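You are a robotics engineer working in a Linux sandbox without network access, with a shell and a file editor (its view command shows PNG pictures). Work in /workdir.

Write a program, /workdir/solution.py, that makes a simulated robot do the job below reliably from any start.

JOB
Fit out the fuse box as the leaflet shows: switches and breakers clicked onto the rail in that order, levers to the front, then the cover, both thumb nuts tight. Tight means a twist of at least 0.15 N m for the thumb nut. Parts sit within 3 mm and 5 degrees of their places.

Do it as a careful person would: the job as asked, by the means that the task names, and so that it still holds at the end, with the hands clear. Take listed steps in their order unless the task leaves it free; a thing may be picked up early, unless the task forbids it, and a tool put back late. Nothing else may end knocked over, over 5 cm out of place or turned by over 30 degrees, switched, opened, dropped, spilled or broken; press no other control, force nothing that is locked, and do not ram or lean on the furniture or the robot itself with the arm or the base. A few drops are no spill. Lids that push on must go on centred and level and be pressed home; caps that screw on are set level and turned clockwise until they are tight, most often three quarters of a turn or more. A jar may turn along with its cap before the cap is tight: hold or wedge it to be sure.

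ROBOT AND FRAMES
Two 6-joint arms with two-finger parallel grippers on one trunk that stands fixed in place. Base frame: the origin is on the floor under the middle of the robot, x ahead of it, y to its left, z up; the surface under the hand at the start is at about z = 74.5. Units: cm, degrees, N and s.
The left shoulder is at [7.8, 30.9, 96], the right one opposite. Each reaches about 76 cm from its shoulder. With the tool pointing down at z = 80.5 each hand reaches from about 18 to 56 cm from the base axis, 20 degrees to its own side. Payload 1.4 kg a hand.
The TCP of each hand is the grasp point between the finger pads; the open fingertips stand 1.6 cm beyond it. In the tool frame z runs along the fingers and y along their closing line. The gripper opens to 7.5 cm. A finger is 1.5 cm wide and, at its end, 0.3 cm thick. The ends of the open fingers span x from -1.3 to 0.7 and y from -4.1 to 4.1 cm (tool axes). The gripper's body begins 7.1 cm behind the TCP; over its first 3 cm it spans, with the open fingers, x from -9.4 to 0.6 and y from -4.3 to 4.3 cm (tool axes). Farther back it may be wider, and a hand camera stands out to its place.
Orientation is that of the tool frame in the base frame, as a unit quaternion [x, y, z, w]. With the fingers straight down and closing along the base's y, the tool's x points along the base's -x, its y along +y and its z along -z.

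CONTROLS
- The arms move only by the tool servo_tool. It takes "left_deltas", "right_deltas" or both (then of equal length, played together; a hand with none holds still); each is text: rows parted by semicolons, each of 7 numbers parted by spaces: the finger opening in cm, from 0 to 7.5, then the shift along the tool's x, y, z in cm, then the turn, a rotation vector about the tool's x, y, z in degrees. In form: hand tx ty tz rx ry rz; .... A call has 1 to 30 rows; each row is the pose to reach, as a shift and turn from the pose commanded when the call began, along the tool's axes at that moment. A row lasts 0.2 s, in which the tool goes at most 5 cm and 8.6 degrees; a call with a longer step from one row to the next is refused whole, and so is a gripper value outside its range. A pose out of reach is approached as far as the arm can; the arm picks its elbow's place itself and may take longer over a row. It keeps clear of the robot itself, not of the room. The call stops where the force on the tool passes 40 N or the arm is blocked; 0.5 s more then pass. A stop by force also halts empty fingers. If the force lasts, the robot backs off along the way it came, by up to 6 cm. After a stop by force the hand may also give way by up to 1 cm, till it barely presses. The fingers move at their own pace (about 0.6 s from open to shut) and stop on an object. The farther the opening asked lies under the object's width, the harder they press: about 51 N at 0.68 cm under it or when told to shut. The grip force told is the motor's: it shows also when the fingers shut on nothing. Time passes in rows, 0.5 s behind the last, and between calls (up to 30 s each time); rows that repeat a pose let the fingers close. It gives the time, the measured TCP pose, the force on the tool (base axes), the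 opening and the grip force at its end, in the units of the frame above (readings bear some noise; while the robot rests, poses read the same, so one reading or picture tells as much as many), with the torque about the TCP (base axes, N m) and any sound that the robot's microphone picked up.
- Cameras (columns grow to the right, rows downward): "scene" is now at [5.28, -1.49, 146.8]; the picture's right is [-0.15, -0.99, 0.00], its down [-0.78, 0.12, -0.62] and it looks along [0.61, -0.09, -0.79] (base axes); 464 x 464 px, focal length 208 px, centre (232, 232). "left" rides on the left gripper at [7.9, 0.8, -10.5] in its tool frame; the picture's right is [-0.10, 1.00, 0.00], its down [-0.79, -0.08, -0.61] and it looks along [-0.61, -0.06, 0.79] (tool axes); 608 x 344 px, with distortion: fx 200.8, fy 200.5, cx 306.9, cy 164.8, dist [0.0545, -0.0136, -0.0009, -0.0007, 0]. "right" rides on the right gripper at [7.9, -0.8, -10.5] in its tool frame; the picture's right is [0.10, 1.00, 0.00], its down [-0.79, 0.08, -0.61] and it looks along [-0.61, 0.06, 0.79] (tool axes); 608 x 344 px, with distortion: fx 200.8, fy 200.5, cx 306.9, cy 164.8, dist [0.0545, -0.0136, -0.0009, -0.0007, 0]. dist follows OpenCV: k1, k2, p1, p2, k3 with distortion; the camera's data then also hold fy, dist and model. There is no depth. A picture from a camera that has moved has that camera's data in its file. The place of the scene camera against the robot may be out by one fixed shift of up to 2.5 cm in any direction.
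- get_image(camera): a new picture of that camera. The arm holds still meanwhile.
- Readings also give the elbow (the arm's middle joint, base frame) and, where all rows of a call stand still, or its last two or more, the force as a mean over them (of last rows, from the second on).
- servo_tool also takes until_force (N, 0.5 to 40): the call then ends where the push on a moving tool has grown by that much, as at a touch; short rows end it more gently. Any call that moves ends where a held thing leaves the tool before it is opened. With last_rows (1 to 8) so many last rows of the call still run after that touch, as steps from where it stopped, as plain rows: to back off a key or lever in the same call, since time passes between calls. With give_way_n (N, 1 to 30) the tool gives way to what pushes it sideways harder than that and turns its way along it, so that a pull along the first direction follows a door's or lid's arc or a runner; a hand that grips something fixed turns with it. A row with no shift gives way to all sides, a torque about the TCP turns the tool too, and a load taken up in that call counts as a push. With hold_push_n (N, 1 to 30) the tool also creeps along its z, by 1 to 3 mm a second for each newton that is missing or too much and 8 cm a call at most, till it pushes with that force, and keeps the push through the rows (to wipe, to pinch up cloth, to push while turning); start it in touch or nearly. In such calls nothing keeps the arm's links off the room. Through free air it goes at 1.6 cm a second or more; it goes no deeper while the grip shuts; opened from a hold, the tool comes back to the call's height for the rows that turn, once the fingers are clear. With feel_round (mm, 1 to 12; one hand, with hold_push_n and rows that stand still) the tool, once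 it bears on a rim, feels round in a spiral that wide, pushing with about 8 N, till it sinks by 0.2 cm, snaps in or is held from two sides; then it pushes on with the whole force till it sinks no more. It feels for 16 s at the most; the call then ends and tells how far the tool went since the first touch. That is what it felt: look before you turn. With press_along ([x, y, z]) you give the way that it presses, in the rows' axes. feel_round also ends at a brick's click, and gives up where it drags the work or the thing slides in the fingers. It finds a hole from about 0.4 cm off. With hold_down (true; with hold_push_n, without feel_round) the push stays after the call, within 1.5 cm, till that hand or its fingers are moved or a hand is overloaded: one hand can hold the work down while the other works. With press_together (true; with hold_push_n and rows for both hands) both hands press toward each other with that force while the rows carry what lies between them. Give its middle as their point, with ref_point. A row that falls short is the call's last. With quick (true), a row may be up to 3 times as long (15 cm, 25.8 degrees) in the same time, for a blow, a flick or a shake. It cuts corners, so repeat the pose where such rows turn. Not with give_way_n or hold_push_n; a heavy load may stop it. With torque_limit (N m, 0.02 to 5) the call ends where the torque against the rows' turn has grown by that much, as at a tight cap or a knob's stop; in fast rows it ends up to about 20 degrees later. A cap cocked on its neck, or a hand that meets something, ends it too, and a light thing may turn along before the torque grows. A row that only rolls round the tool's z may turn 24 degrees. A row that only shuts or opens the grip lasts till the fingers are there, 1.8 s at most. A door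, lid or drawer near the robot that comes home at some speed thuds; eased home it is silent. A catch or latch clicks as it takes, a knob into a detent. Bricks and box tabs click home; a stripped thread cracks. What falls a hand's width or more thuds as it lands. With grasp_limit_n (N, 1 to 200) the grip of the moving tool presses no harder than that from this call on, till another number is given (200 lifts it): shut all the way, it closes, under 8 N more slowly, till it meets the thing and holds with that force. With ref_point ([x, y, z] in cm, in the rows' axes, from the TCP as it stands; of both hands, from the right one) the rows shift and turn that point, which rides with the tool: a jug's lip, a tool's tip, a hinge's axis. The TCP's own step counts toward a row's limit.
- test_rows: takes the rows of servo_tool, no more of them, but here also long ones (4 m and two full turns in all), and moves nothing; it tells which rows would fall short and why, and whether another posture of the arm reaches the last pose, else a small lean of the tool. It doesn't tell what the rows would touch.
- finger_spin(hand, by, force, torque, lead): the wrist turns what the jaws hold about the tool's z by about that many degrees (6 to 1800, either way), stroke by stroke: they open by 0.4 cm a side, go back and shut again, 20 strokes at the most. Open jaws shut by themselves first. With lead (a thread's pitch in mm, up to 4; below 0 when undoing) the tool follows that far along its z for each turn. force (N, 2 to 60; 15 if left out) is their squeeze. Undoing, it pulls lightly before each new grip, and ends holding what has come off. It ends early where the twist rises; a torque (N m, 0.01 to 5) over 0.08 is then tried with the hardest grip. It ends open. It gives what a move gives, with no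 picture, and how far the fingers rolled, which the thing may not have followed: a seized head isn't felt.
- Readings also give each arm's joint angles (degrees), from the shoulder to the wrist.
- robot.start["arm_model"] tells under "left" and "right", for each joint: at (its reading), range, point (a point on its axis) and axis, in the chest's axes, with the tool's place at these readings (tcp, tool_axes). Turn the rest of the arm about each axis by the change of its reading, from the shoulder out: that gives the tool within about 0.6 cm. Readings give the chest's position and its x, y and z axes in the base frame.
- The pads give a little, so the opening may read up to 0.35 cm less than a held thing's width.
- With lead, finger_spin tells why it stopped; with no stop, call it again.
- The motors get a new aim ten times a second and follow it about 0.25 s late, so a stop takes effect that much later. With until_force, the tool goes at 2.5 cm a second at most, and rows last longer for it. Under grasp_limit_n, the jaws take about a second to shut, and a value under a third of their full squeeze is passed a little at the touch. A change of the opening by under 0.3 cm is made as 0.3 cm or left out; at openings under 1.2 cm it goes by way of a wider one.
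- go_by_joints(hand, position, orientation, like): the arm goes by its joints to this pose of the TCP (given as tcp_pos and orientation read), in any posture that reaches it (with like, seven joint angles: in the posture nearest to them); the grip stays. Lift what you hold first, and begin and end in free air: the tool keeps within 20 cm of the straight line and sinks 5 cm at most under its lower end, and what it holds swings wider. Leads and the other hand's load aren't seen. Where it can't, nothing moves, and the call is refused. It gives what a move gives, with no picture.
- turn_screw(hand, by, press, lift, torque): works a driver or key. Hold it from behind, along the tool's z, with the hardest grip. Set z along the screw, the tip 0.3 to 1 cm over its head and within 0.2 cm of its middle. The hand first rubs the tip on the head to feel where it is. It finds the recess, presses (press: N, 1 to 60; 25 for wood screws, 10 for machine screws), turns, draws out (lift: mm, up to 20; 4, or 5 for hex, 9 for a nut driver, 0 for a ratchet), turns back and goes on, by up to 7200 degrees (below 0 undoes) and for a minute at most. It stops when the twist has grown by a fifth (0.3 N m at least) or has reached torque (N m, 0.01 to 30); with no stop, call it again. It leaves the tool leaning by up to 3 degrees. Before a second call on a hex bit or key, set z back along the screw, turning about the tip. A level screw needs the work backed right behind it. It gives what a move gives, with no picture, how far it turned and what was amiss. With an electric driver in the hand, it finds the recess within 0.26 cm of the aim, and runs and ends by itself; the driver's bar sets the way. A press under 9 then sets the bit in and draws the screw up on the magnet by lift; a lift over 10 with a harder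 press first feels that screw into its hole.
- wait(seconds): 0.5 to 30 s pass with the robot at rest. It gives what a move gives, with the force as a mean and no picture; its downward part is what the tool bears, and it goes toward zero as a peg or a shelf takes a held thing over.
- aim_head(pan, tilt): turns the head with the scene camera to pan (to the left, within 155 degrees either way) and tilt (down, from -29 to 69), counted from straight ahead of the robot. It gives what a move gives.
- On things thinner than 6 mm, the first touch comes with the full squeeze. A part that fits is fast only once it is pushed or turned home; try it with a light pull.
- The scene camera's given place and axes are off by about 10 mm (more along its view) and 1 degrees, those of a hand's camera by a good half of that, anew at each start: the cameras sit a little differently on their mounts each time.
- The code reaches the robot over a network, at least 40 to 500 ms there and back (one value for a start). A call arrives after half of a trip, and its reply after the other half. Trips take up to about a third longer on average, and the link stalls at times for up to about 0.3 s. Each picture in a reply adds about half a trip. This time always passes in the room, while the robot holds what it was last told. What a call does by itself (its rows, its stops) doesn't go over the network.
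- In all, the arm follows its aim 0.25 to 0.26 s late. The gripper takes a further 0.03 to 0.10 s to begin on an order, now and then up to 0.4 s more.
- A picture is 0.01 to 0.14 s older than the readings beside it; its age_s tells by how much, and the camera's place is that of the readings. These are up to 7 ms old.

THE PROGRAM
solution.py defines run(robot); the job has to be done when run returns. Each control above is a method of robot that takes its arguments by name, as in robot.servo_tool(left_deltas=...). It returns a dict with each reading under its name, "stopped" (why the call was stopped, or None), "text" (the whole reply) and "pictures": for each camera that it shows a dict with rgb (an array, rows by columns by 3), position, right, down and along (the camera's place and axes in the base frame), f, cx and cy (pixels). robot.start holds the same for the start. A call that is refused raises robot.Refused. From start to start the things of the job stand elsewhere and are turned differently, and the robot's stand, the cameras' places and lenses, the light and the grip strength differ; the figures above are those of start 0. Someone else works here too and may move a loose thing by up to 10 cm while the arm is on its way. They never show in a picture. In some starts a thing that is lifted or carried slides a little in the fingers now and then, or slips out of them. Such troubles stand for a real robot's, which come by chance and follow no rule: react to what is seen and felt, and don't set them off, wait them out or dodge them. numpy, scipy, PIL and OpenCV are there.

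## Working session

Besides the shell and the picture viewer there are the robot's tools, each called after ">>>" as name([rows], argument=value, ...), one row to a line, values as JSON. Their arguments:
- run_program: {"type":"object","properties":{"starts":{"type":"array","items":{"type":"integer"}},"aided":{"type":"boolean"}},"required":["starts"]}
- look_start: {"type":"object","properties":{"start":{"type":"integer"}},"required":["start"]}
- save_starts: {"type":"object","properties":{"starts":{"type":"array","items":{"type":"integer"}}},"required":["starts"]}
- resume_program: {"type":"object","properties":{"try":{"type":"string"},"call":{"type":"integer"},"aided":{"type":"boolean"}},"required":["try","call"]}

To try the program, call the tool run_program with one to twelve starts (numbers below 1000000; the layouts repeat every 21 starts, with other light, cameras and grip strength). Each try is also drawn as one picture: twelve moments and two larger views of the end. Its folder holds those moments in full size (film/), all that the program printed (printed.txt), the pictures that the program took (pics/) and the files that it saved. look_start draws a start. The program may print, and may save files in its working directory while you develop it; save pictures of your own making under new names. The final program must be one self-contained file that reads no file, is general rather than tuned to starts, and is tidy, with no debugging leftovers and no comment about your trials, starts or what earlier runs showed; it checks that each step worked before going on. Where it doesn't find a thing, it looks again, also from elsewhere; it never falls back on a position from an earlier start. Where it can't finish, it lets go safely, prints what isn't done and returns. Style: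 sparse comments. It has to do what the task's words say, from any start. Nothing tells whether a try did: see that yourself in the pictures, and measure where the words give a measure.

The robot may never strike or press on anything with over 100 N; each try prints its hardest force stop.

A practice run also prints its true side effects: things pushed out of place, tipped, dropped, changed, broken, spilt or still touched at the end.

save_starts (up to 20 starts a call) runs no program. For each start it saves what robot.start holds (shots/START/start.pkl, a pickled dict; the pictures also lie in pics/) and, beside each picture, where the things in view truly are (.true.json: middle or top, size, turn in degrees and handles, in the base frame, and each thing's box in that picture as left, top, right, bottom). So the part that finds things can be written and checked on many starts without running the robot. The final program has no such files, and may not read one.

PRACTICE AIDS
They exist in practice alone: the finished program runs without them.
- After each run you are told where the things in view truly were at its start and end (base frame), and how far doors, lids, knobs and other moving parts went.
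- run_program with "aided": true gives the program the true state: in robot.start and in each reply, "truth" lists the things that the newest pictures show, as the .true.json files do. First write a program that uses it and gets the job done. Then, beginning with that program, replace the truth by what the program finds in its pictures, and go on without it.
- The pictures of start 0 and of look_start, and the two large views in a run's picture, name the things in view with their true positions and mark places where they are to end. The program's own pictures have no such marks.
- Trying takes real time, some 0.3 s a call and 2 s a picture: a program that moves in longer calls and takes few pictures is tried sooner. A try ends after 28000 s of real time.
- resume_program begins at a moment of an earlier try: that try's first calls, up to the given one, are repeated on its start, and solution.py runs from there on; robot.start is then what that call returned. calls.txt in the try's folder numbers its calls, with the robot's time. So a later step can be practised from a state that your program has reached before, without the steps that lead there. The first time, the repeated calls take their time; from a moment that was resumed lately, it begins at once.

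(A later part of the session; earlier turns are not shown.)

>>> run_program(starts=[17,10], aided=true)

```text
start 17: the program ran to its end; ended at 330 s after 250 calls; force stops 0; side effects: sb cover is still touched; picture: runs/009_start17/film.png
truly, at the start (base frame, cm): fuse box cover middle [48.5, -40.5, 77.5], turned -90.0 degrees; red main switch middle [54.3, 31.0, 79.3], turned -90.0 degrees; orange safety switch middle [54.3, 46.0, 79.3], turned -90.0 degrees; purple breaker middle [42.7, 35.5, 79.3], turned -90.0 degrees; yellow breaker middle [42.7, 47.0, 79.3], turned -90.0 degrees; blue breaker middle [54.3, 38.5, 79.3], turned -90.0 degrees; black breaker middle [42.7, 30.0, 79.3], turned -90.0 degrees; green breaker middle [42.7, 41.3, 79.3], turned -90.0 degrees; thumb nut middle [38.0, -35.5, 76.8], turned -90.0 degrees; thumb nut middle [38.0, -45.5, 76.8], turned -90.0 degrees; cover board middle [46.5, -40.5, 75.5], turned -90.0 degrees; breaker board middle [48.5, 38.5, 75.3], turned -90.0 degrees
truly, at the end (base frame, cm): fuse box cover middle [40.2, -6.7, 86.4], turned -91.0 degrees; orange safety switch middle [41.5, 26.1, 80.2], turned -105.0 degrees; purple breaker middle [40.8, 23.5, 80.2], turned -105.0 degrees; yellow breaker middle [40.4, 21.8, 80.2], turned -105.0 degrees; blue breaker middle [38.1, 20.6, 80.4], turned -105.0 degrees; black breaker middle [44.6, 42.9, 77.0], turned -94.0 degrees; green breaker middle [28.5, 6.9, 75.4], turned -102.0 degrees; thumb nut middle [38.0, -35.5, 76.8], turned -90.0 degrees; thumb nut middle [38.0, -45.5, 76.8], turned -90.0 degrees; fuse box middle [40.8, 23.5, 78.8], turned -105.0 degrees; fuse box leaflet middle [71.9, 8.3, 87.8], turned -89.0 degrees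; cover board middle [46.5, -40.5, 75.5], turned -90.0 degrees; breaker board middle [51.8, 47.5, 75.3], turned -105.0 degrees
truly, parts that move: vice handle turns from 0 (shut) to 4900 (open) degrees: 0 at the start, 0 to 0 on the way, 0 at the end; vice jaw slides from -2 (shut) to 55 (open) mm: -2 at the start, -2 to -2 on the way, -2 at the end
^^^
  File "solution.py", line 874, in main
    R.move(goal(4.5)); see(R, c, b.box, *b.breakers)
                       ~~~^^^^^^^^^^^^^^^^^^^^^^^^^^
  File "solution.py", line 826, in see
    b.look(A, t, *o); note('REL', t.name, show(inv(b.box.T) @ t.place), tru(robot, t.name))
    ~~~~~~^^^^^^^^^^
  File "solution.py", line 758, in look
    return [self.track(arm, view, thing) for thing in things]
            ~~~~~~~~~~^^^^^^^^^^^^^^^^^^
  File "solution.py", line 794, in track
    t0 = time.process_time(); before = inv(arm.tool) @ thing.place
                                                       ^^^^^^^^^^^
  File "solution.py", line 549, in place
    return self.holder.tool @ self.T if self.holder else self.T
           ~~~~~~~~~~~~~~~~~^~~~~~~~
ValueError: matmul: Input operand 1 does not have enough dimensions (has 0, gufunc core with signature (n?,k),(k,m?)->(n?,m?) requires 1)

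start 10: the program ran to its end; ended at 352 s after 260 calls; force stops 8, the hardest at 146 N; side effects: sb cover is still touched; picture: runs/009_start10/film.png
truly, at the start (base frame, cm): fuse box cover middle [48.5, -40.5, 77.5], turned -90.0 degrees; red main switch middle [54.6, 31.4, 79.3], turned -87.0 degrees; orange safety switch middle [53.9, 46.4, 79.3], turned -87.0 degrees; purple breaker middle [42.8, 35.3, 79.3], turned -87.0 degrees; yellow breaker middle [42.2, 46.8, 79.3], turned -87.0 degrees; blue breaker middle [54.2, 38.9, 79.3], turned -87.0 degrees; black breaker middle [43.1, 29.8, 79.3], turned -87.0 degrees; green breaker middle [42.5, 41.1, 79.3], turned -87.0 degrees; thumb nut middle [38.0, -35.5, 76.8], turned -90.0 degrees; thumb nut middle [38.0, -45.5, 76.8], turned -90.0 degrees; cover board middle [46.5, -40.5, 75.5], turned -90.0 degrees; breaker board middle [48.4, 38.6, 75.3], turned -87.0 degrees
truly, at the end (base frame, cm): fuse box cover middle [39.5, -10.4, 86.6], turned -91.0 degrees; red main switch middle [40.5, -3.9, 78.8], turned -119.0 degrees; orange safety switch middle [53.9, 46.2, 79.3], turned -87.0 degrees; purple breaker middle [39.0, -10.8, 80.4], turned -91.0 degrees; yellow breaker middle [38.0, 3.7, 77.8], turned -3.0 degrees; blue breaker middle [53.8, 18.7, 75.4], turned -70.0 degrees; black breaker middle [38.4, 5.3, 79.7], turned -164.0 degrees; green breaker middle [37.5, -4.6, 82.0], turned 21.0 degrees; thumb nut middle [38.3, -39.4, 76.8], turned -89.0 degrees; thumb nut middle [38.4, -49.5, 76.8], turned -89.0 degrees; fuse box middle [40.7, -0.7, 78.8], turned -93.0 degrees; breaker board middle [48.4, 38.6, 75.3], turned -87.0 degrees; fuse box leaflet middle [73.6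, 6.1, 87.8], turned -91.0 degrees; cover board middle [47.0, -45.0, 75.5], turned -89.0 degrees
truly, parts that move: vice jaw slides from -2 (shut) to 55 (open) mm: -2 at the start, -2 to -2 on the way, -2 at the end; vice handle turns from 0 (shut) to 4900 (open) degrees: 0 at the start, 0 to 0 on the way, 0 at the end
^^^
  File "solution.py", line 874, in main
    R.move(goal(4.5)); see(R, c, b.box, *b.breakers)
                       ~~~^^^^^^^^^^^^^^^^^^^^^^^^^^
  File "solution.py", line 826, in see
    b.look(A, t, *o); note('REL', t.name, show(inv(b.box.T) @ t.place), tru(robot, t.name))
    ~~~~~~^^^^^^^^^^
  File "solution.py", line 758, in look
    return [self.track(arm, view, thing) for thing in things]
            ~~~~~~~~~~^^^^^^^^^^^^^^^^^^
  File "solution.py", line 794, in track
    t0 = time.process_time(); before = inv(arm.tool) @ thing.place
                                                       ^^^^^^^^^^^
  File "solution.py", line 549, in place
    return self.holder.tool @ self.T if self.holder else self.T
           ~~~~~~~~~~~~~~~~~^~~~~~~~
ValueError: matmul: Input operand 1 does not have enough dimensions (has 0, gufunc core with signature (n?,k),(k,m?)->(n?,m?) requires 1)
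```

```bash
cd /workdir; for s in 17 10; do echo == $s; grep -E "REL|END|heard|stopped|reach|fuse box'" runs/009_start$s/notes.txt | sed 's/; the commanded.*//; s/, approached.*//' | cut -c1-170 | head -52; done
```

```text
== 17
[14] {'name': 'fuse box', 'centre': [40.4, -7.2, 78.8], 'size': [30.0, 18.0, 8.5], 'yaw': -91.0, 'tilt': 0, 'foot_top_z': [74.5, 83.0]}
[31] REL red [-0.41  5.78 10.58  0.55 -0.15 -0.08] TRUE [-0.5   5.69 14.2 ] yaw 0.0 tilt 1 box [40.4 -7.2] -1
[36] REL red [-0.01  5.77  5.41 -0.28 -0.15 -0.08] TRUE [-0.   5.8  8.9] yaw 0.0 tilt 1 box [40.4 -7.2] -1
[42] REL red [ 0.01  6.44  2.21  0.71 -0.04  0.02] TRUE [-0.01  6.3   5.8 ] yaw 0.0 tilt 1 box [40.4 -7.2] -1
[43] servo l t=62.5 [40.43, -2.2, 83.19] F [1.66, -2.6, 18.72] g 4.48 57.4   heard: snap
[48] END red [-0.06  6.17  2.16 -0.31  0.27  0.2 ] TRUE [-0.01  6.3   5.7 ] yaw 0.0 tilt 0 box [40.4 -7.2] -1
[65] REL orange [ 0.14  1.61 10.68 -0.05 -0.52 -0.22] TRUE [ 0.07  1.6  14.3 ] yaw 0.0 tilt 1 box [40.4 -7.2] -1
[68] REL orange [ 0.13  2.2   5.58  1.   -0.04  0.  ] TRUE [0.16 2.1  9.1 ] yaw 0.0 tilt 1 box [40.4 -7.2] -1
[73] REL orange [-0.06  2.78  2.22  0.35 -0.01  0.28] TRUE [-0.05  2.7   5.8 ] yaw 0.0 tilt 1 box [40.4 -7.2] -1
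[74] servo l t=103.6 [40.26, -5.91, 83.28] F [4.1, -3.17, 16.62] g 4.48 56.6   heard: snap
[79] END orange [-0.01  2.73  2.12  0.21  0.32  0.26] TRUE [-0.05  2.7   5.7 ] yaw 0.0 tilt 0 box [40.4 -7.2] -1
[94] REL purple [ 0.37 -1.84 10.71 -4.19 -3.62 -0.11] TRUE [ 0.03 -1.6  14.3 ] yaw -1.0 tilt 6 box [40.4 -7.2] -1
[98] REL purple [ 0.04 -0.56  5.66  0.74 -0.1  -0.21] TRUE [-0.09 -0.7   9.3 ] yaw 0.0 tilt 1 box [40.4 -7.2] -1
[105] REL purple [ 0.09  0.19  2.19  0.74 -0.25  0.12] TRUE [-0.1 -0.   5.8] yaw 0.0 tilt 1 box [40.4 -7.2] -1
[106] servo l t=144.3 [40.12, -8.45, 83.22] F [2.89, -2.62, 17.99] g 4.45 56.3   heard: snap
[111] END purple [-0.03 -0.04  2.08 -0.23  0.55 -0.01] TRUE [0.  0.  5.7] yaw 0.0 tilt 0 box [40.4 -7.2] -1
[125] REL yellow [ 0.6  -3.81 10.84 -6.3  -5.65 -0.36] TRUE [ 0.16 -3.5  14.4 ] yaw -1.0 tilt 9 box [40.4 -7.2] -1
[127] servo l t=173.3 [38.87, -10.49, 84.26] F [-0.9, 0.1, -1.4] g 4.45 56.9   left hand out of reach
[128] servo l t=174.2 [38.89, -10.54, 84.34] F [0.3, -2.9, -1.4] g 4.45 57.2   left hand out of reach
[129] servo l t=175.1 [38.86, -10.51, 84.34] F [0.7, -3.0, -0.7] g 4.45 56.7   left hand out of reach
[130] REL yellow [-1.73 -1.5   2.9   2.91  2.68 -0.2 ] TRUE [-1.67 -1.93  6.4 ] yaw -1.0 tilt 3 box [40.4 -7.2] -1
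[131] servo l t=176.5 [38.96, -10.57, 84.67] F [0.3, -2.5, -1.6] g 4.45 57.0   left hand out of reach
[132] servo l t=177.3 [39.04, -10.56, 84.58] F [-0.1, -1.6, -0.9] g 4.45 57.1   left hand out of reach
[133] servo l t=178.2 [39.4, -10.51, 84.63] F [0.3, -2.1, -2.5] g 4.45 56.9   left hand out of reach
[134] servo l t=179.1 [39.76, -10.49, 84.91] F [-1.1, -0.4, -1.6] g 4.45 56.9   left hand out of reach
[135] servo l t=180.5 [40.5, -10.47, 85.64] F [0.9, -1.9, -0.5] g 4.45 57.3   left hand out of reach
[137] REL yellow [ 0.47 -1.46  2.72  1.88  0.57  0.31] TRUE [ 0.23 -1.8   6.3 ] yaw 0.0 tilt 0 box [40.4 -7.2] -1
[139] REL yellow [ 0.15 -1.42  2.26  1.92  1.51  0.1 ] TRUE [ 0.03 -1.8   5.8 ] yaw 0.0 tilt 1 box [40.4 -7.2] -1
[140] servo l t=190.6 [40.23, -10.32, 83.28] F [-0.04, -3.37, 16.1] g 4.45 56.4   heard: snap
[142] servo l t=193.4 [40.57, -10.5, 83.69] F [-3.3, 2.4, -2.8] g 4.45 57.2   left hand out of reach
[144] servo l t=196.0 [41.31, -10.23, 85.8] F [-0.3, -0.9, -2.1] g 6.04 0.0   left hand out of reach
[145] END yellow [ 0.23 -1.64  2.32  2.87  0.7  -0.19] TRUE [-0.07 -1.8   5.7 ] yaw 0.0 tilt 0 box [40.4 -7.2] -1
[146] servo l t=197.6 [41.61, -10.27, 88.99] F [0.0, 0.2, 0.0] g 6.04 0.2   left hand out of reach
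[162] REL blue [ 0.59 -5.41 11.31 -8.08 -6.89  0.12] TRUE [-0.01 -5.1  14.9 ] yaw -1.0 tilt 11 box [40.4 -7.2] -1
[164] servo l t=222.9 [38.54, -12.07, 85.1] F [-2.0, -0.9, 0.1] g 4.45 56.8   left hand out of reach
[165] servo l t=224.2 [38.5, -12.07, 84.86] F [0.7, -4.2, -0.5] g 4.45 56.4   left hand out of reach
[166] servo l t=225.1 [38.54, -12.08, 84.77] F [-0.7, -2.3, -1.8] g 4.45 56.3   left hand out of reach
[167] REL blue [-1.94 -3.22  3.2   1.26  1.99 -0.36] TRUE [-1.94 -3.63  6.8 ] yaw -1.0 tilt 1 box [40.4 -7.2] -1
[168] servo l t=226.5 [38.52, -12.1, 84.61] F [0.3, -3.9, -0.9] g 4.45 56.4   left hand out of reach
[169] servo l t=227.4 [38.54, -12.09, 84.52] F [-1.0, -2.2, -1.7] g 4.45 56.9   left hand out of reach
[170] servo l t=228.3 [38.53, -12.07, 84.21] F [-0.5, -2.9, -0.3] g 4.45 56.8   left hand out of reach
[171] servo l t=229.2 [38.51, -12.05, 84.26] F [-0.9, -3.6, -0.9] g 4.45 56.6   left hand out of reach
[172] servo l t=230.3 [38.55, -12.06, 84.19] F [-0.2, -3.7, 0.5] g 4.45 57.1   left hand out of reach
[173] servo l t=231.8 [38.61, -12.04, 84.19] F [-2.1, -5.3, 1.8] g 4.45 57.1   left hand out of reach
[174] REL blue [-1.94 -3.14  2.61  1.62  2.51 -0.25] TRUE [-1.94 -3.53  6.3 ] yaw -1.0 tilt 2 box [40.4 -7.2] -1
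[175] servo l t=233.4 [38.64, -12.02, 84.2] F [-2.3, -5.1, 2.3] g 4.45 56.4   left hand out of reach
[176] REL blue [-1.92 -3.13  2.61  1.79  2.53 -0.26] TRUE [-1.94 -3.53  6.3 ] yaw -1.0 tilt 2 box [40.4 -7.2] -1
[180] servo l t=241.9 [38.84, -11.92, 84.01] F [-5.3, -5.9, 12.2] g 4.45 56.7   left hand out of reach
[181] servo l t=242.8 [38.84, -11.91, 83.99] F [-4.4, -6.2, 13.1] g 4.45 56.8   left hand out of reach
[182] servo l t=244.1 [38.93, -11.53, 83.96] F [-4.35, -5.08, 12.52] g 6.0 0.0   heard: snap
[183] servo l t=245.2 [39.08, -11.05, 83.78] F [-4.5, -4.5, 10.9] g 6.0 0.0   left hand out of reach
[184] END blue [-1.77 -3.08  2.28  0.04  3.14  0.26] TRUE [-1.54 -3.53  6.2 ] yaw 0.0 tilt 0 box [40.4 -7.2] -1
== 10
[14] {'name': 'fuse box', 'centre': [39.7, -7.3, 78.8], 'size': [30.0, 18.0, 8.5], 'yaw': -91.0, 'tilt': 0, 'foot_top_z': [74.5, 83.0]}
[30] REL red [-0.71  5.35 10.42 -0.22  0.26 -0.17] TRUE [-0.79  5.39 14.1 ] yaw 0.0 tilt 0 box [39.7 -7.3] -1
[35] REL red [ 0.02  5.72  5.54 -0.29  0.46  0.03] TRUE [-0.1  5.9  9.2] yaw 0.0 tilt 0 box [39.7 -7.3] -1
[40] REL red [ 0.01  6.37  2.21  0.41 -0.26 -0.09] TRUE [-0.01  6.4   5.8 ] yaw 0.0 tilt 1 box [39.7 -7.3] -1
[41] servo l t=58.3 [40.09, -0.22, 82.86] F [-0.15, -0.65, 17.75] g 4.46 54.3   heard: snap
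[46] END red [-0.01  6.3   2.1   0.04  0.29 -0.15] TRUE [0.09 6.3  5.7 ] yaw 0.0 tilt 0 box [39.7 -7.3] -1
[63] REL orange [-0.23  0.53  7.46 -0.31 -0.18  0.09] TRUE [13.26 53.74  4.8 ] yaw 4.0 tilt 0 box [39.7 -7.3] -1
[68] REL orange [ 0.11  2.    5.83 -0.72 -0.88 -0.01] TRUE [13.26 53.74  4.8 ] yaw 4.0 tilt 0 box [39.7 -7.3] -1
[73] REL orange [-0.41  3.92  1.57  1.57  0.12  0.27] TRUE [13.26 53.74  4.8 ] yaw 4.0 tilt 0 box [39.7 -7.3] -1
[81] END orange [-0.77  3.4   0.53  0.29  0.39 -0.09] TRUE [13.27 53.64  4.8 ] yaw 4.0 tilt 0 box [39.7 -7.2] -1
[95] servo l t=128.6 [38.81, -2.68, 88.24] F [-0.8, 1.5, -1.0] g 4.44 54.1   heard: pop
[96] REL purple [-1.69  5.34  7.13 12.54  2.82  1.08] TRUE [-0.82  0.99 11.6 ] yaw -1.0 tilt 7 box [39.7 -7.6] -1
[97] servo l t=130.2 [39.29, -6.75, 87.45] F [-1.6, 2.0, -1.4] g 4.44 53.3  stopped in row 3 (left hand): the force on the tool passed its limit at 40 N (the readings are
[101] REL purple [ 0.21 -1.05  6.22 -1.53 -0.6   0.45] TRUE [ 0.11 -0.7   9.8 ] yaw 0.0 tilt 1 box [39.7 -7.6] -1
[108] REL purple [ 0.23 -0.93  6.13 -4.58 -1.8   0.52] TRUE [-0.09 -0.4   9.9 ] yaw 0.0 tilt 5 box [39.7 -7.6] -1
[110] REL purple [ 0.26 -0.91  6.11 -4.52 -1.85  0.82] TRUE [ 0.01 -0.4   9.9 ] yaw 0.0 tilt 5 box [39.7 -7.6] -1
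[113] servo l t=152.7 [40.15, -7.39, 87.06] F [-0.2, 1.0, 2.9] g 4.46 54.0  stopped in row 3 (left hand): the force on the tool passed its limit at 44 N (the readings are
[118] END purple [ 0.08 -1.39  6.17 -4.77 -0.93  0.97] TRUE [-0.19 -0.5   9.8 ] yaw 0.0 tilt 0 box [39.7 -7.6] -1
[134] REL yellow [-2.39  6.49  6.24 17.44  1.99  1.85] TRUE [-0.57 13.21 10.7 ] yaw 0.0 tilt 17 box [ 39.7 -15.6] 1
[136] servo l t=182.1 [38.66, -2.52, 87.47] F [-1.4, 6.1, 14.7] g 4.44 53.5   left hand out of reach
[137] servo l t=183.2 [38.59, -2.63, 87.41] F [0.6, 6.1, 20.7] g 4.44 53.7   left hand out of reach
[138] servo l t=184.0 [39.0, -3.31, 88.26] F [-3.6, 9.0, 23.5] g 4.44 54.3   left hand out of reach
[139] REL yellow [-1.28  5.29  7.45 17.82  0.08  2.06] TRUE [-0.57 12.91 10.3 ] yaw 0.0 tilt 23 box [ 39.7 -15.6] 1
[140] servo l t=187.1 [40.74, -16.25, 85.87] F [1.8, -0.6, 4.7] g 4.44 53.2  stopped in row 7 (left hand): the arm was blocked (hand on something outside)
[141] servo l t=188.7 [38.73, -12.97, 80.33] F [0.0, 0.2, 6.4] g 4.44 53.2  stopped in row 3 (left hand): the arm was blocked (hand on something outside)
[142] servo l t=191.3 [38.73, -10.79, 80.07] F [0.6, -0.2, 7.4] g 4.44 53.2  stopped in row 7 (left hand): the arm was blocked (hand on something outside)
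[143] servo l t=193.6 [38.72, -10.75, 80.03] F [0.5, -0.4, 6.9] g 4.44 53.7  stopped in row 6 (left hand): the arm was blocked (hand on something outside)
[144] servo l t=197.6 [39.04, -10.63, 80.17] F [-1.5, 0.6, 7.7] g 4.44 53.3  stopped in row 14 (left hand): the arm was blocked (hand on something outside)
[145] servo l t=201.9 [38.96, -10.44, 79.98] F [0.65, -7.16, 7.39] g 4.44 53.0  stopped in row 16 (left hand): the arm was blocked (hand on something outside)
[146] REL yellow [-1.86 -3.94 -1.14  0.02  6.86 -3.67] TRUE [-1.12  4.62  4.7 ] yaw 213.0 tilt 99 box [ 39.9 -13.7] 1
[147] servo l t=205.1 [38.84, -10.66, 79.79] F [-1.07, -5.94, 25.37] g 4.44 52.8  stopped in row 8 (left hand): the arm was blocked (hand on something outside)
[148] servo l t=208.3 [38.54, -10.73, 79.07] F [-3.28, -5.88, 34.28] g 4.44 53.4  stopped in row 10 (left hand): the arm was blocked (hand on something outside)
[149] servo l t=210.8 [38.41, -10.9, 79.04] F [-1.9, 1.1, 5.5] g 4.44 53.7  stopped in row 10 (left hand): the force on the tool passed its limit at 42 N (the readings ar
[150] servo l t=212.9 [38.44, -10.48, 79.94] F [0.0, 0.1, 8.8] g 4.44 53.2  stopped in row 5 (left hand): the arm was blocked (hand on something outside)
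[154] END yellow [-2.96 -2.99 -2.    2.77  8.18 -4.  ] TRUE [-2.32  4.54  3.4 ] yaw 90.0 tilt 91 box [ 39.9 -13.7] 1
[155] servo l t=218.6 [35.45, -4.93, 81.01] F [1.4, -3.3, -0.8] g 6.03 0.1  stopped in row 2 (left hand): the arm was blocked
[169] servo l t=237.8 [45.86, 10.3, 91.46] F [0.5, -0.1, 0.2] g 0.0 39.1  stopped in row 9 (left hand): the held thing left the tool
[183] REL black [-1.33 -5.49  6.27 -4.22 -2.82 -0.03] TRUE [-0.71 -0.29 12.2 ] yaw -3.0 tilt 10 box [ 39.9 -13.7] 1
[185] servo l t=258.2 [37.82, -10.42, 86.09] F [-0.1, -0.4, 7.8] g 4.44 54.2   left hand out of reach
[186] servo l t=259.1 [37.41, -9.89, 85.3] F [-0.5, 0.5, 6.3] g 4.44 53.8   left hand out of reach
[187] servo l t=260.0 [36.9, -9.2, 83.9] F [-0.3, -1.4, 4.7] g 4.44 53.9   left hand out of reach
[188] REL black [-3.48 -2.41  2.74  2.63  2.26 -0.76] TRUE [-2.65  2.65  7.9 ] yaw -3.0 tilt 1 box [ 39.9 -13.7] 1
[189] servo l t=261.4 [37.61, -10.06, 85.27] F [-1.2, -0.7, 8.4] g 4.44 53.9   left hand out of reach
[190] servo l t=262.5 [37.59, -9.98, 85.23] F [-1.1, -1.3, 12.5] g 4.44 53.6   left hand out of reach
[191] servo l t=263.5 [37.67, -10.03, 85.4] F [-2.0, -1.1, 16.2] g 4.44 53.4   left hand out of reach
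[192] servo l t=265.0 [37.38, -9.65, 84.69] F [-2.9, -0.9, 21.3] g 4.44 54.2   left hand out of reach
[193] servo l t=266.8 [37.4, -9.59, 84.36] F [-4.3, 0.4, 27.2] g 4.44 53.9   left hand out of reach
[194] servo l t=269.3 [37.52, -9.52, 84.22] F [-5.8, 0.0, 34.6] g 4.44 54.2   left hand out of reach
[195] REL black [-2.73 -2.87  3.09  1.03  1.29 -0.38] TRUE [-2.55  2.64  8.  ] yaw -3.0 tilt 0 box [ 39.9 -13.7] 1
[196] servo l t=271.2 [38.1, -10.52, 85.86] F [0.4, -0.5, 1.0] g 4.44 53.9  stopped in row 5 (left hand): the force on the tool passed its limit at 43 N (the readings are
[197] REL black [-1.9  -4.24  4.76 -1.67 -0.71 -0.23] TRUE [-2.55  2.64  8.  ] yaw -3.0 tilt 0 box [ 39.9 -13.7] 1
[198] servo l t=273.8 [37.8, -10.06, 85.27] F [-1.7, 0.0, 27.2] g 4.44 53.2   left hand out of reach
```

View /workdir/runs/009_start17/film.png

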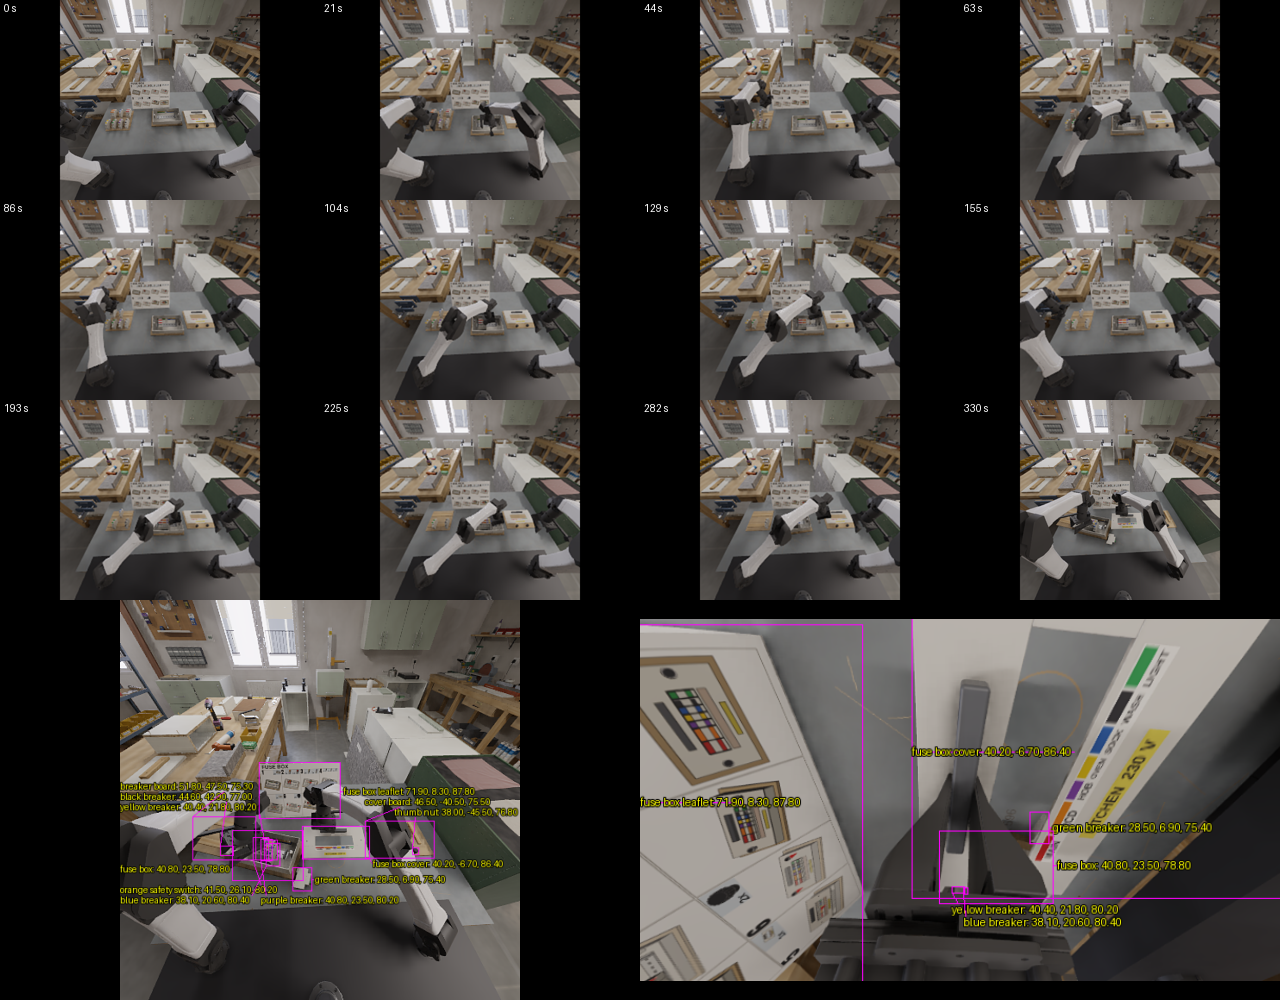

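```bash
cd /workdir; ls; ls src exp tools runs; wc -l src/*.py exp/*.py
```

```text
exp
pics
runs
shots
solution.py
src
start0
tools
v
exp:
e1.py
e2.py
e3.py
e4.py
e5.py
lib.py
lib0.py

runs:
002_start0
004_start15
005_start15
006_start11
006_start2
006_start6
006_start7
007_start15
008_start10
008_start17
009_start10
009_start17

src:
a_geom.py
b_shape.py
c_models.py
d_view.py
e_hand.py
f_belief.py
g_arm.py
h_see.py

tools:
b.sh
ba.py
ba2.py
dims.py
dry.py
e_hand_old.py
ed.py
em.pkl
em.py
em2.py
fba.py
fing.py
kin.py
lay.py
m.py
mounts.pkl
o.py
reach.py
u.py
   75 src/a_geom.py
   87 src/b_shape.py
   77 src/c_models.py
  187 src/d_view.py
   57 src/e_hand.py
   66 src/f_belief.py
  161 src/g_arm.py
   48 src/h_see.py
   29 exp/e1.py
   42 exp/e2.py
   13 exp/e3.py
   41 exp/e4.py
   73 exp/e5.py
   62 exp/lib.py
   44 exp/lib0.py
 1062 total
```

```bash
cd /workdir; cat src/a_geom.py src/b_shape.py src/c_models.py
```

```text
"""Fits out the fuse box: switches and breakers, cover, thumb nuts. Lengths are in cm."""
import itertools

import cv2
import numpy as np
from scipy.linalg import block_diag
from scipy.spatial.transform import Rotation

X, Y, Z = np.eye(3)
DEG = np.pi / 180


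# ---------------------------------------------------------------- poses

def unit(v):
    return v / (np.linalg.norm(v, axis=-1, keepdims=True) + 1e-12)


def pose(turn=None, place=(0, 0, 0)):
    T = np.eye(4)
    if turn is not None:
        T[:3, :3] = turn
    T[:3, 3] = place
    return T


def rot(vector):
    return cv2.Rodrigues(np.asarray(vector, float))[0]


def rotvec(turn):
    return Rotation.from_matrix(turn).as_rotvec()


def shift(x=0.0, y=0.0, z=0.0):
    return pose(None, (x, y, z))


def spin(axis, degrees, about=(0, 0, 0)):
    turn = rot(np.asarray(axis) * degrees * DEG)
    return pose(turn, about - turn @ about)


def inv(T):
    return pose(T[:3, :3].T, -T[:3, :3].T @ T[:3, 3])


def carry(T, points):
    return np.asarray(points, float) @ T[:3, :3].T + T[:3, 3]


def nudged(T, step):
    """T shifted by step[:3] and turned about its own origin by step[3:], in the outer axes."""
    return pose(rot(step[3:]) @ T[:3, :3], T[:3, 3] + step[:3])


def gap(T, goal):
    return np.r_[goal[:3, 3] - T[:3, 3], rotvec(goal[:3, :3] @ T[:3, :3].T)]


def apart(T, goal):
    step = gap(T, goal)
    return np.linalg.norm(step[:3]), np.linalg.norm(step[3:]) / DEG


def yaw_of(T):
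    return np.arctan2(T[1, 0] - T[0, 1], T[0, 0] + T[1, 1]) / DEG


def tilt_of(T):
    return np.arccos(np.clip(T[2, 2], -1, 1)) / DEG


def standing(x, y, z, yaw=0.0):
    return shift(x, y, z) @ spin(Z, yaw)


# ---------------------------------------------------------------- solid models

class Shape:
    """Blocks and upright cylinders, each given as (x range, y range, z range, colour, is round)."""

    def __init__(self, solids, spacing=0.45):
        self.solids = solids
        spans = np.sort(np.array([s[:3] for s in solids], float), axis=2)
        self.lo, self.hi = spans[:, :, 0], spans[:, :, 1]
        self.colour = np.array([s[3] for s in solids], float)
        self.round = np.array([len(s) > 4 for s in solids])
        self.spacing = spacing
        marks = [m for i in range(len(solids)) for m in self._fixed_marks(i)]
        self.marks = np.array(marks)

    def _steps(self, length):
        n = max(1, int(round(length / self.spacing / (1 + length / 25))))
        return (np.arange(n) + 0.5) / n

    def _fixed_marks(self, i):
        """Rows of: solid, place within its bounds (0 to 1), direction of the edge."""
        size = self.hi[i] - self.lo[i]
        levels = (1,) if size[2] < 0.05 else (0, 1)
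        if self.round[i]:
            for a, w in itertools.product(2 * np.pi * self._steps(max(2.8, np.pi * size[0])), levels):
                yield i, 0.5 + np.cos(a) / 2, 0.5 + np.sin(a) / 2, w, -np.sin(a), np.cos(a), 0
            return
        for side, w in itertools.product((0, 1), levels):
            yield from ((i, t, side, w, 1, 0, 0) for t in self._steps(size[0]))
            yield from ((i, side, t, w, 0, 1, 0) for t in self._steps(size[1]))
            if size[2] > 0.35:
                yield from ((i, side, w, t, 0, 0, 1) for t in self._steps(size[2]))

    def marks_from(self, eye):
        marks = [self.marks]
        for i in np.flatnonzero(self.round & (self.hi[:, 2] - self.lo[:, 2] > 0.35)):
            size = self.hi[i] - self.lo[i]
            to = (eye - self.lo[i] - size / 2)[:2]
            half = np.arccos(min(1.0, size[0] / 2 / (np.linalg.norm(to) + 1e-9)))
            for a in np.arctan2(to[1], to[0]) + np.array([-half, half]):
                marks.append([(i, 0.5 + np.cos(a) / 2, 0.5 + np.sin(a) / 2, t, 0, 0, 1)
                              for t in self._steps(size[2])])
        return np.vstack(marks)

    def points(self, marks):
        i = marks[:, 0].astype(int)
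        return self.lo[i] + marks[:, 1:4] * (self.hi[i] - self.lo[i])

    def cast(self, eye, rays):
        """For each ray: how far along it the first solid lies, that solid, and the face's axis."""
        n = len(rays)
        depth, solid, face = np.full(n, np.inf), np.zeros(n, int), np.zeros(n, int)
        slope = 1 / np.where(np.abs(rays) < 1e-9, 1e-9, rays)
        a, b = (self.lo.min(0) - eye) * slope, (self.hi.max(0) - eye) * slope
        some = np.flatnonzero(np.minimum(a, b).max(1) <= np.maximum(a, b).min(1))
        if not len(some):
            return depth, solid, face
        rays, slope = rays[some], slope[some].T[:, :, None].astype(np.float32)
        a = (self.lo - eye).T[:, None].astype(np.float32) * slope
        b = (self.hi - eye).T[:, None].astype(np.float32) * slope
        near, far = np.minimum(a, b), np.maximum(a, b)
        r = self.round
        if r.any():
            off = eye[:2] - (self.lo[r, :2] + self.hi[r, :2]) / 2
            square = (rays[:, :2] ** 2).sum(1)[:, None] + 1e-12
            mid = -rays[:, :2] @ off.T / square
            rest = mid ** 2 - ((off ** 2).sum(1) - (self.hi[r, 0] - self.lo[r, 0]) ** 2 / 4) / square
            half = np.where(rest > 0, np.sqrt(np.abs(rest)), -1)
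            near[:2, :, r], far[:2, :, r] = mid - half, mid + half
        enter = near.max(0)
        enter[(enter > far.min(0)) | (enter <= 0)] = np.inf
        first, each = enter.argmin(1), np.arange(len(some))
        depth[some], solid[some], face[some] = enter[each, first], first, near[:, each, first].argmax(0)
        return depth, solid, face


def cast_all(bodies, rays):
    """Depth, colour and face normal along camera rays; bodies are (shape, pose in the camera)."""
    depth = np.full(len(rays), 1e4)
    colour, normal = np.tile(np.array(TABLE, float), (len(rays), 1)), np.zeros((len(rays), 3))
    for shape, T in bodies:
        t, solid, face = shape.cast(inv(T)[:3, 3], rays @ T[:3, :3])
        hit = t < depth
        depth[hit], colour[hit], normal[hit] = t[hit], shape.colour[solid[hit]], T[:3, :3].T[face[hit]]
    return depth, colour, normal


# ---------------------------------------------------------------- the parts
# Origins lie under the middle; x points to the back (away from the levers), y to the left.

TABLE, WHITE, WOOD, DARK = (125, 125, 125), (160, 158, 153), (165, 135, 95), (50, 50, 52)
GREY, STEEL, BRASS = (85, 85, 88), (150, 150, 152), (150, 112, 40)
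TINTS = {"red": (185, 50, 45), "orange": (215, 120, 40), "purple": (130, 70, 165), "yellow": (210, 175, 40),
         "blue": (45, 90, 175), "black": (50, 50, 50), "green": (50, 150, 75)}
WIDTHS = {name: 3.6 if name in ("red", "orange") else 1.8 for name in TINTS}
LEAFLET_ORDER = ("red", "orange", "purple", "yellow", "blue", "black", "green")

SHOULDER, NOSE, HALF_NOSE, GROOVE = 4.82, 6.43, 2.25, 0.45
RAIL_TOP, RIM, STUD_TOP, STUD_Y = 2.52, 7.07, 8.5, 11.8
PLATE, BAR_X, BAR_TOP = 0.3, 4.47, 1.9
NUT_TOP, NUT_HUB, NUT_RADIUS, HUB_RADIUS = 2.85, 1.5, 1.17, 0.78


def span(half, middle=0.0):
    return middle - half, middle + half


def disc(x, y, radius, heights, colour):
    return span(radius, x), span(radius, y), heights, colour, True


def slot_y(name):
    before = sum(WIDTHS[other] for other in LEAFLET_ORDER[:LEAFLET_ORDER.index(name)])
    return sum(WIDTHS.values()) / 2 - before - WIDTHS[name] / 2


def box_shape():
    solids = [(span(9), span(15), (0, 1.5), WOOD), (span(7.2), span(13.2), (1.5, 1.8), WHITE),
              (span(1.75), span(9.5), (RAIL_TOP - 0.04, RAIL_TOP), STEEL)]
    solids += [(span(0.25), span(0.6, 2.5 * k), span(0.01, RAIL_TOP), DARK) for k in range(-3, 4)]
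    for k, tint in ((1, (30, 90, 45)), (-1, (27, 54, 105))):
        solids += [(span(0.15, 7.35 * k), span(13.5), (1.5, RIM), WHITE),
                   (span(7.2), span(0.15, 13.35 * k), (1.5, RIM), WHITE),
                   (span(2.07), (8.18 * k, 8.95 * k), (RAIL_TOP, 4.5), GREY),
                   disc(0, STUD_Y * k, 0.7, (1.8, RIM), WHITE), disc(0, STUD_Y * k, 0.2, (RIM, STUD_TOP), STEEL),
                   ((5.73, 6.97), (k, 9 * k), (1.8, 2.6), tint), ((6.05, 6.8), (1.35 * k, 8.67 * k), (2.6, 3.2), BRASS)]
    return Shape(solids)


def cover_shape():
    plate, face = (0, PLATE), span(0.01, PLATE)
    solids = [(span(0.6, BAR_X), span(5.95), (PLATE, BAR_TOP), GREY), (span(0.6, -6), span(4.5), face, (200, 180, 70))]
    solids += [((-3.48, -2.9), span(WIDTHS[name] / 2 - 0.11, slot_y(name)), face, TINTS[name]) for name in TINTS]
    for k in (1, -1):
        solids += [((2.34 * k, 7.5 * k), span(13.5), plate, WHITE), (span(2.34), (8.23 * k, 13.5 * k), plate, WHITE),
                   disc(0, STUD_Y * k, 0.3, face, DARK)]
    return Shape(solids)


def breaker_shape(name):
    half = WIDTHS[name] / 2 - 0.06
    solids = [(span(4.1), span(half), (GROOVE, SHOULDER), WHITE), (span(HALF_NOSE), span(half), (SHOULDER, NOSE), WHITE),
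              ((-1.5, -0.7), span(half - 0.16), (NOSE, 7.2), TINTS[name]),
              ((0.96, 2.12), span(half - 0.04), span(0.01, NOSE), TINTS[name])]
    for k in (1, -1):
        solids.append(((1.8 * k, 4.1 * k), span(half), (0, GROOVE), WHITE))
        solids += [disc(3.2 * k, y, 0.3, span(0.01, SHOULDER), DARK) for y in ((-0.9, 0.9) if half > 1 else (0,))]
    return Shape(solids)


def nut_shape():
    return Shape([disc(0, 0, NUT_RADIUS, (NUT_HUB, NUT_TOP), (35, 35, 35)),
                  disc(0, 0, HUB_RADIUS, (0, NUT_HUB), (35, 35, 35))], spacing=0.2)


def breaker_board_shape():
    return Shape([(span(11), span(11), (0, 0.7), WOOD)]
                 + [(span(1.72, x), span(10.5), (0.7, 1.6), WOOD) for x in (-5.8, 5.8)])


def cover_board_shape():
    return Shape([(span(10), span(14.5), (0, 0.9), WOOD)])
```

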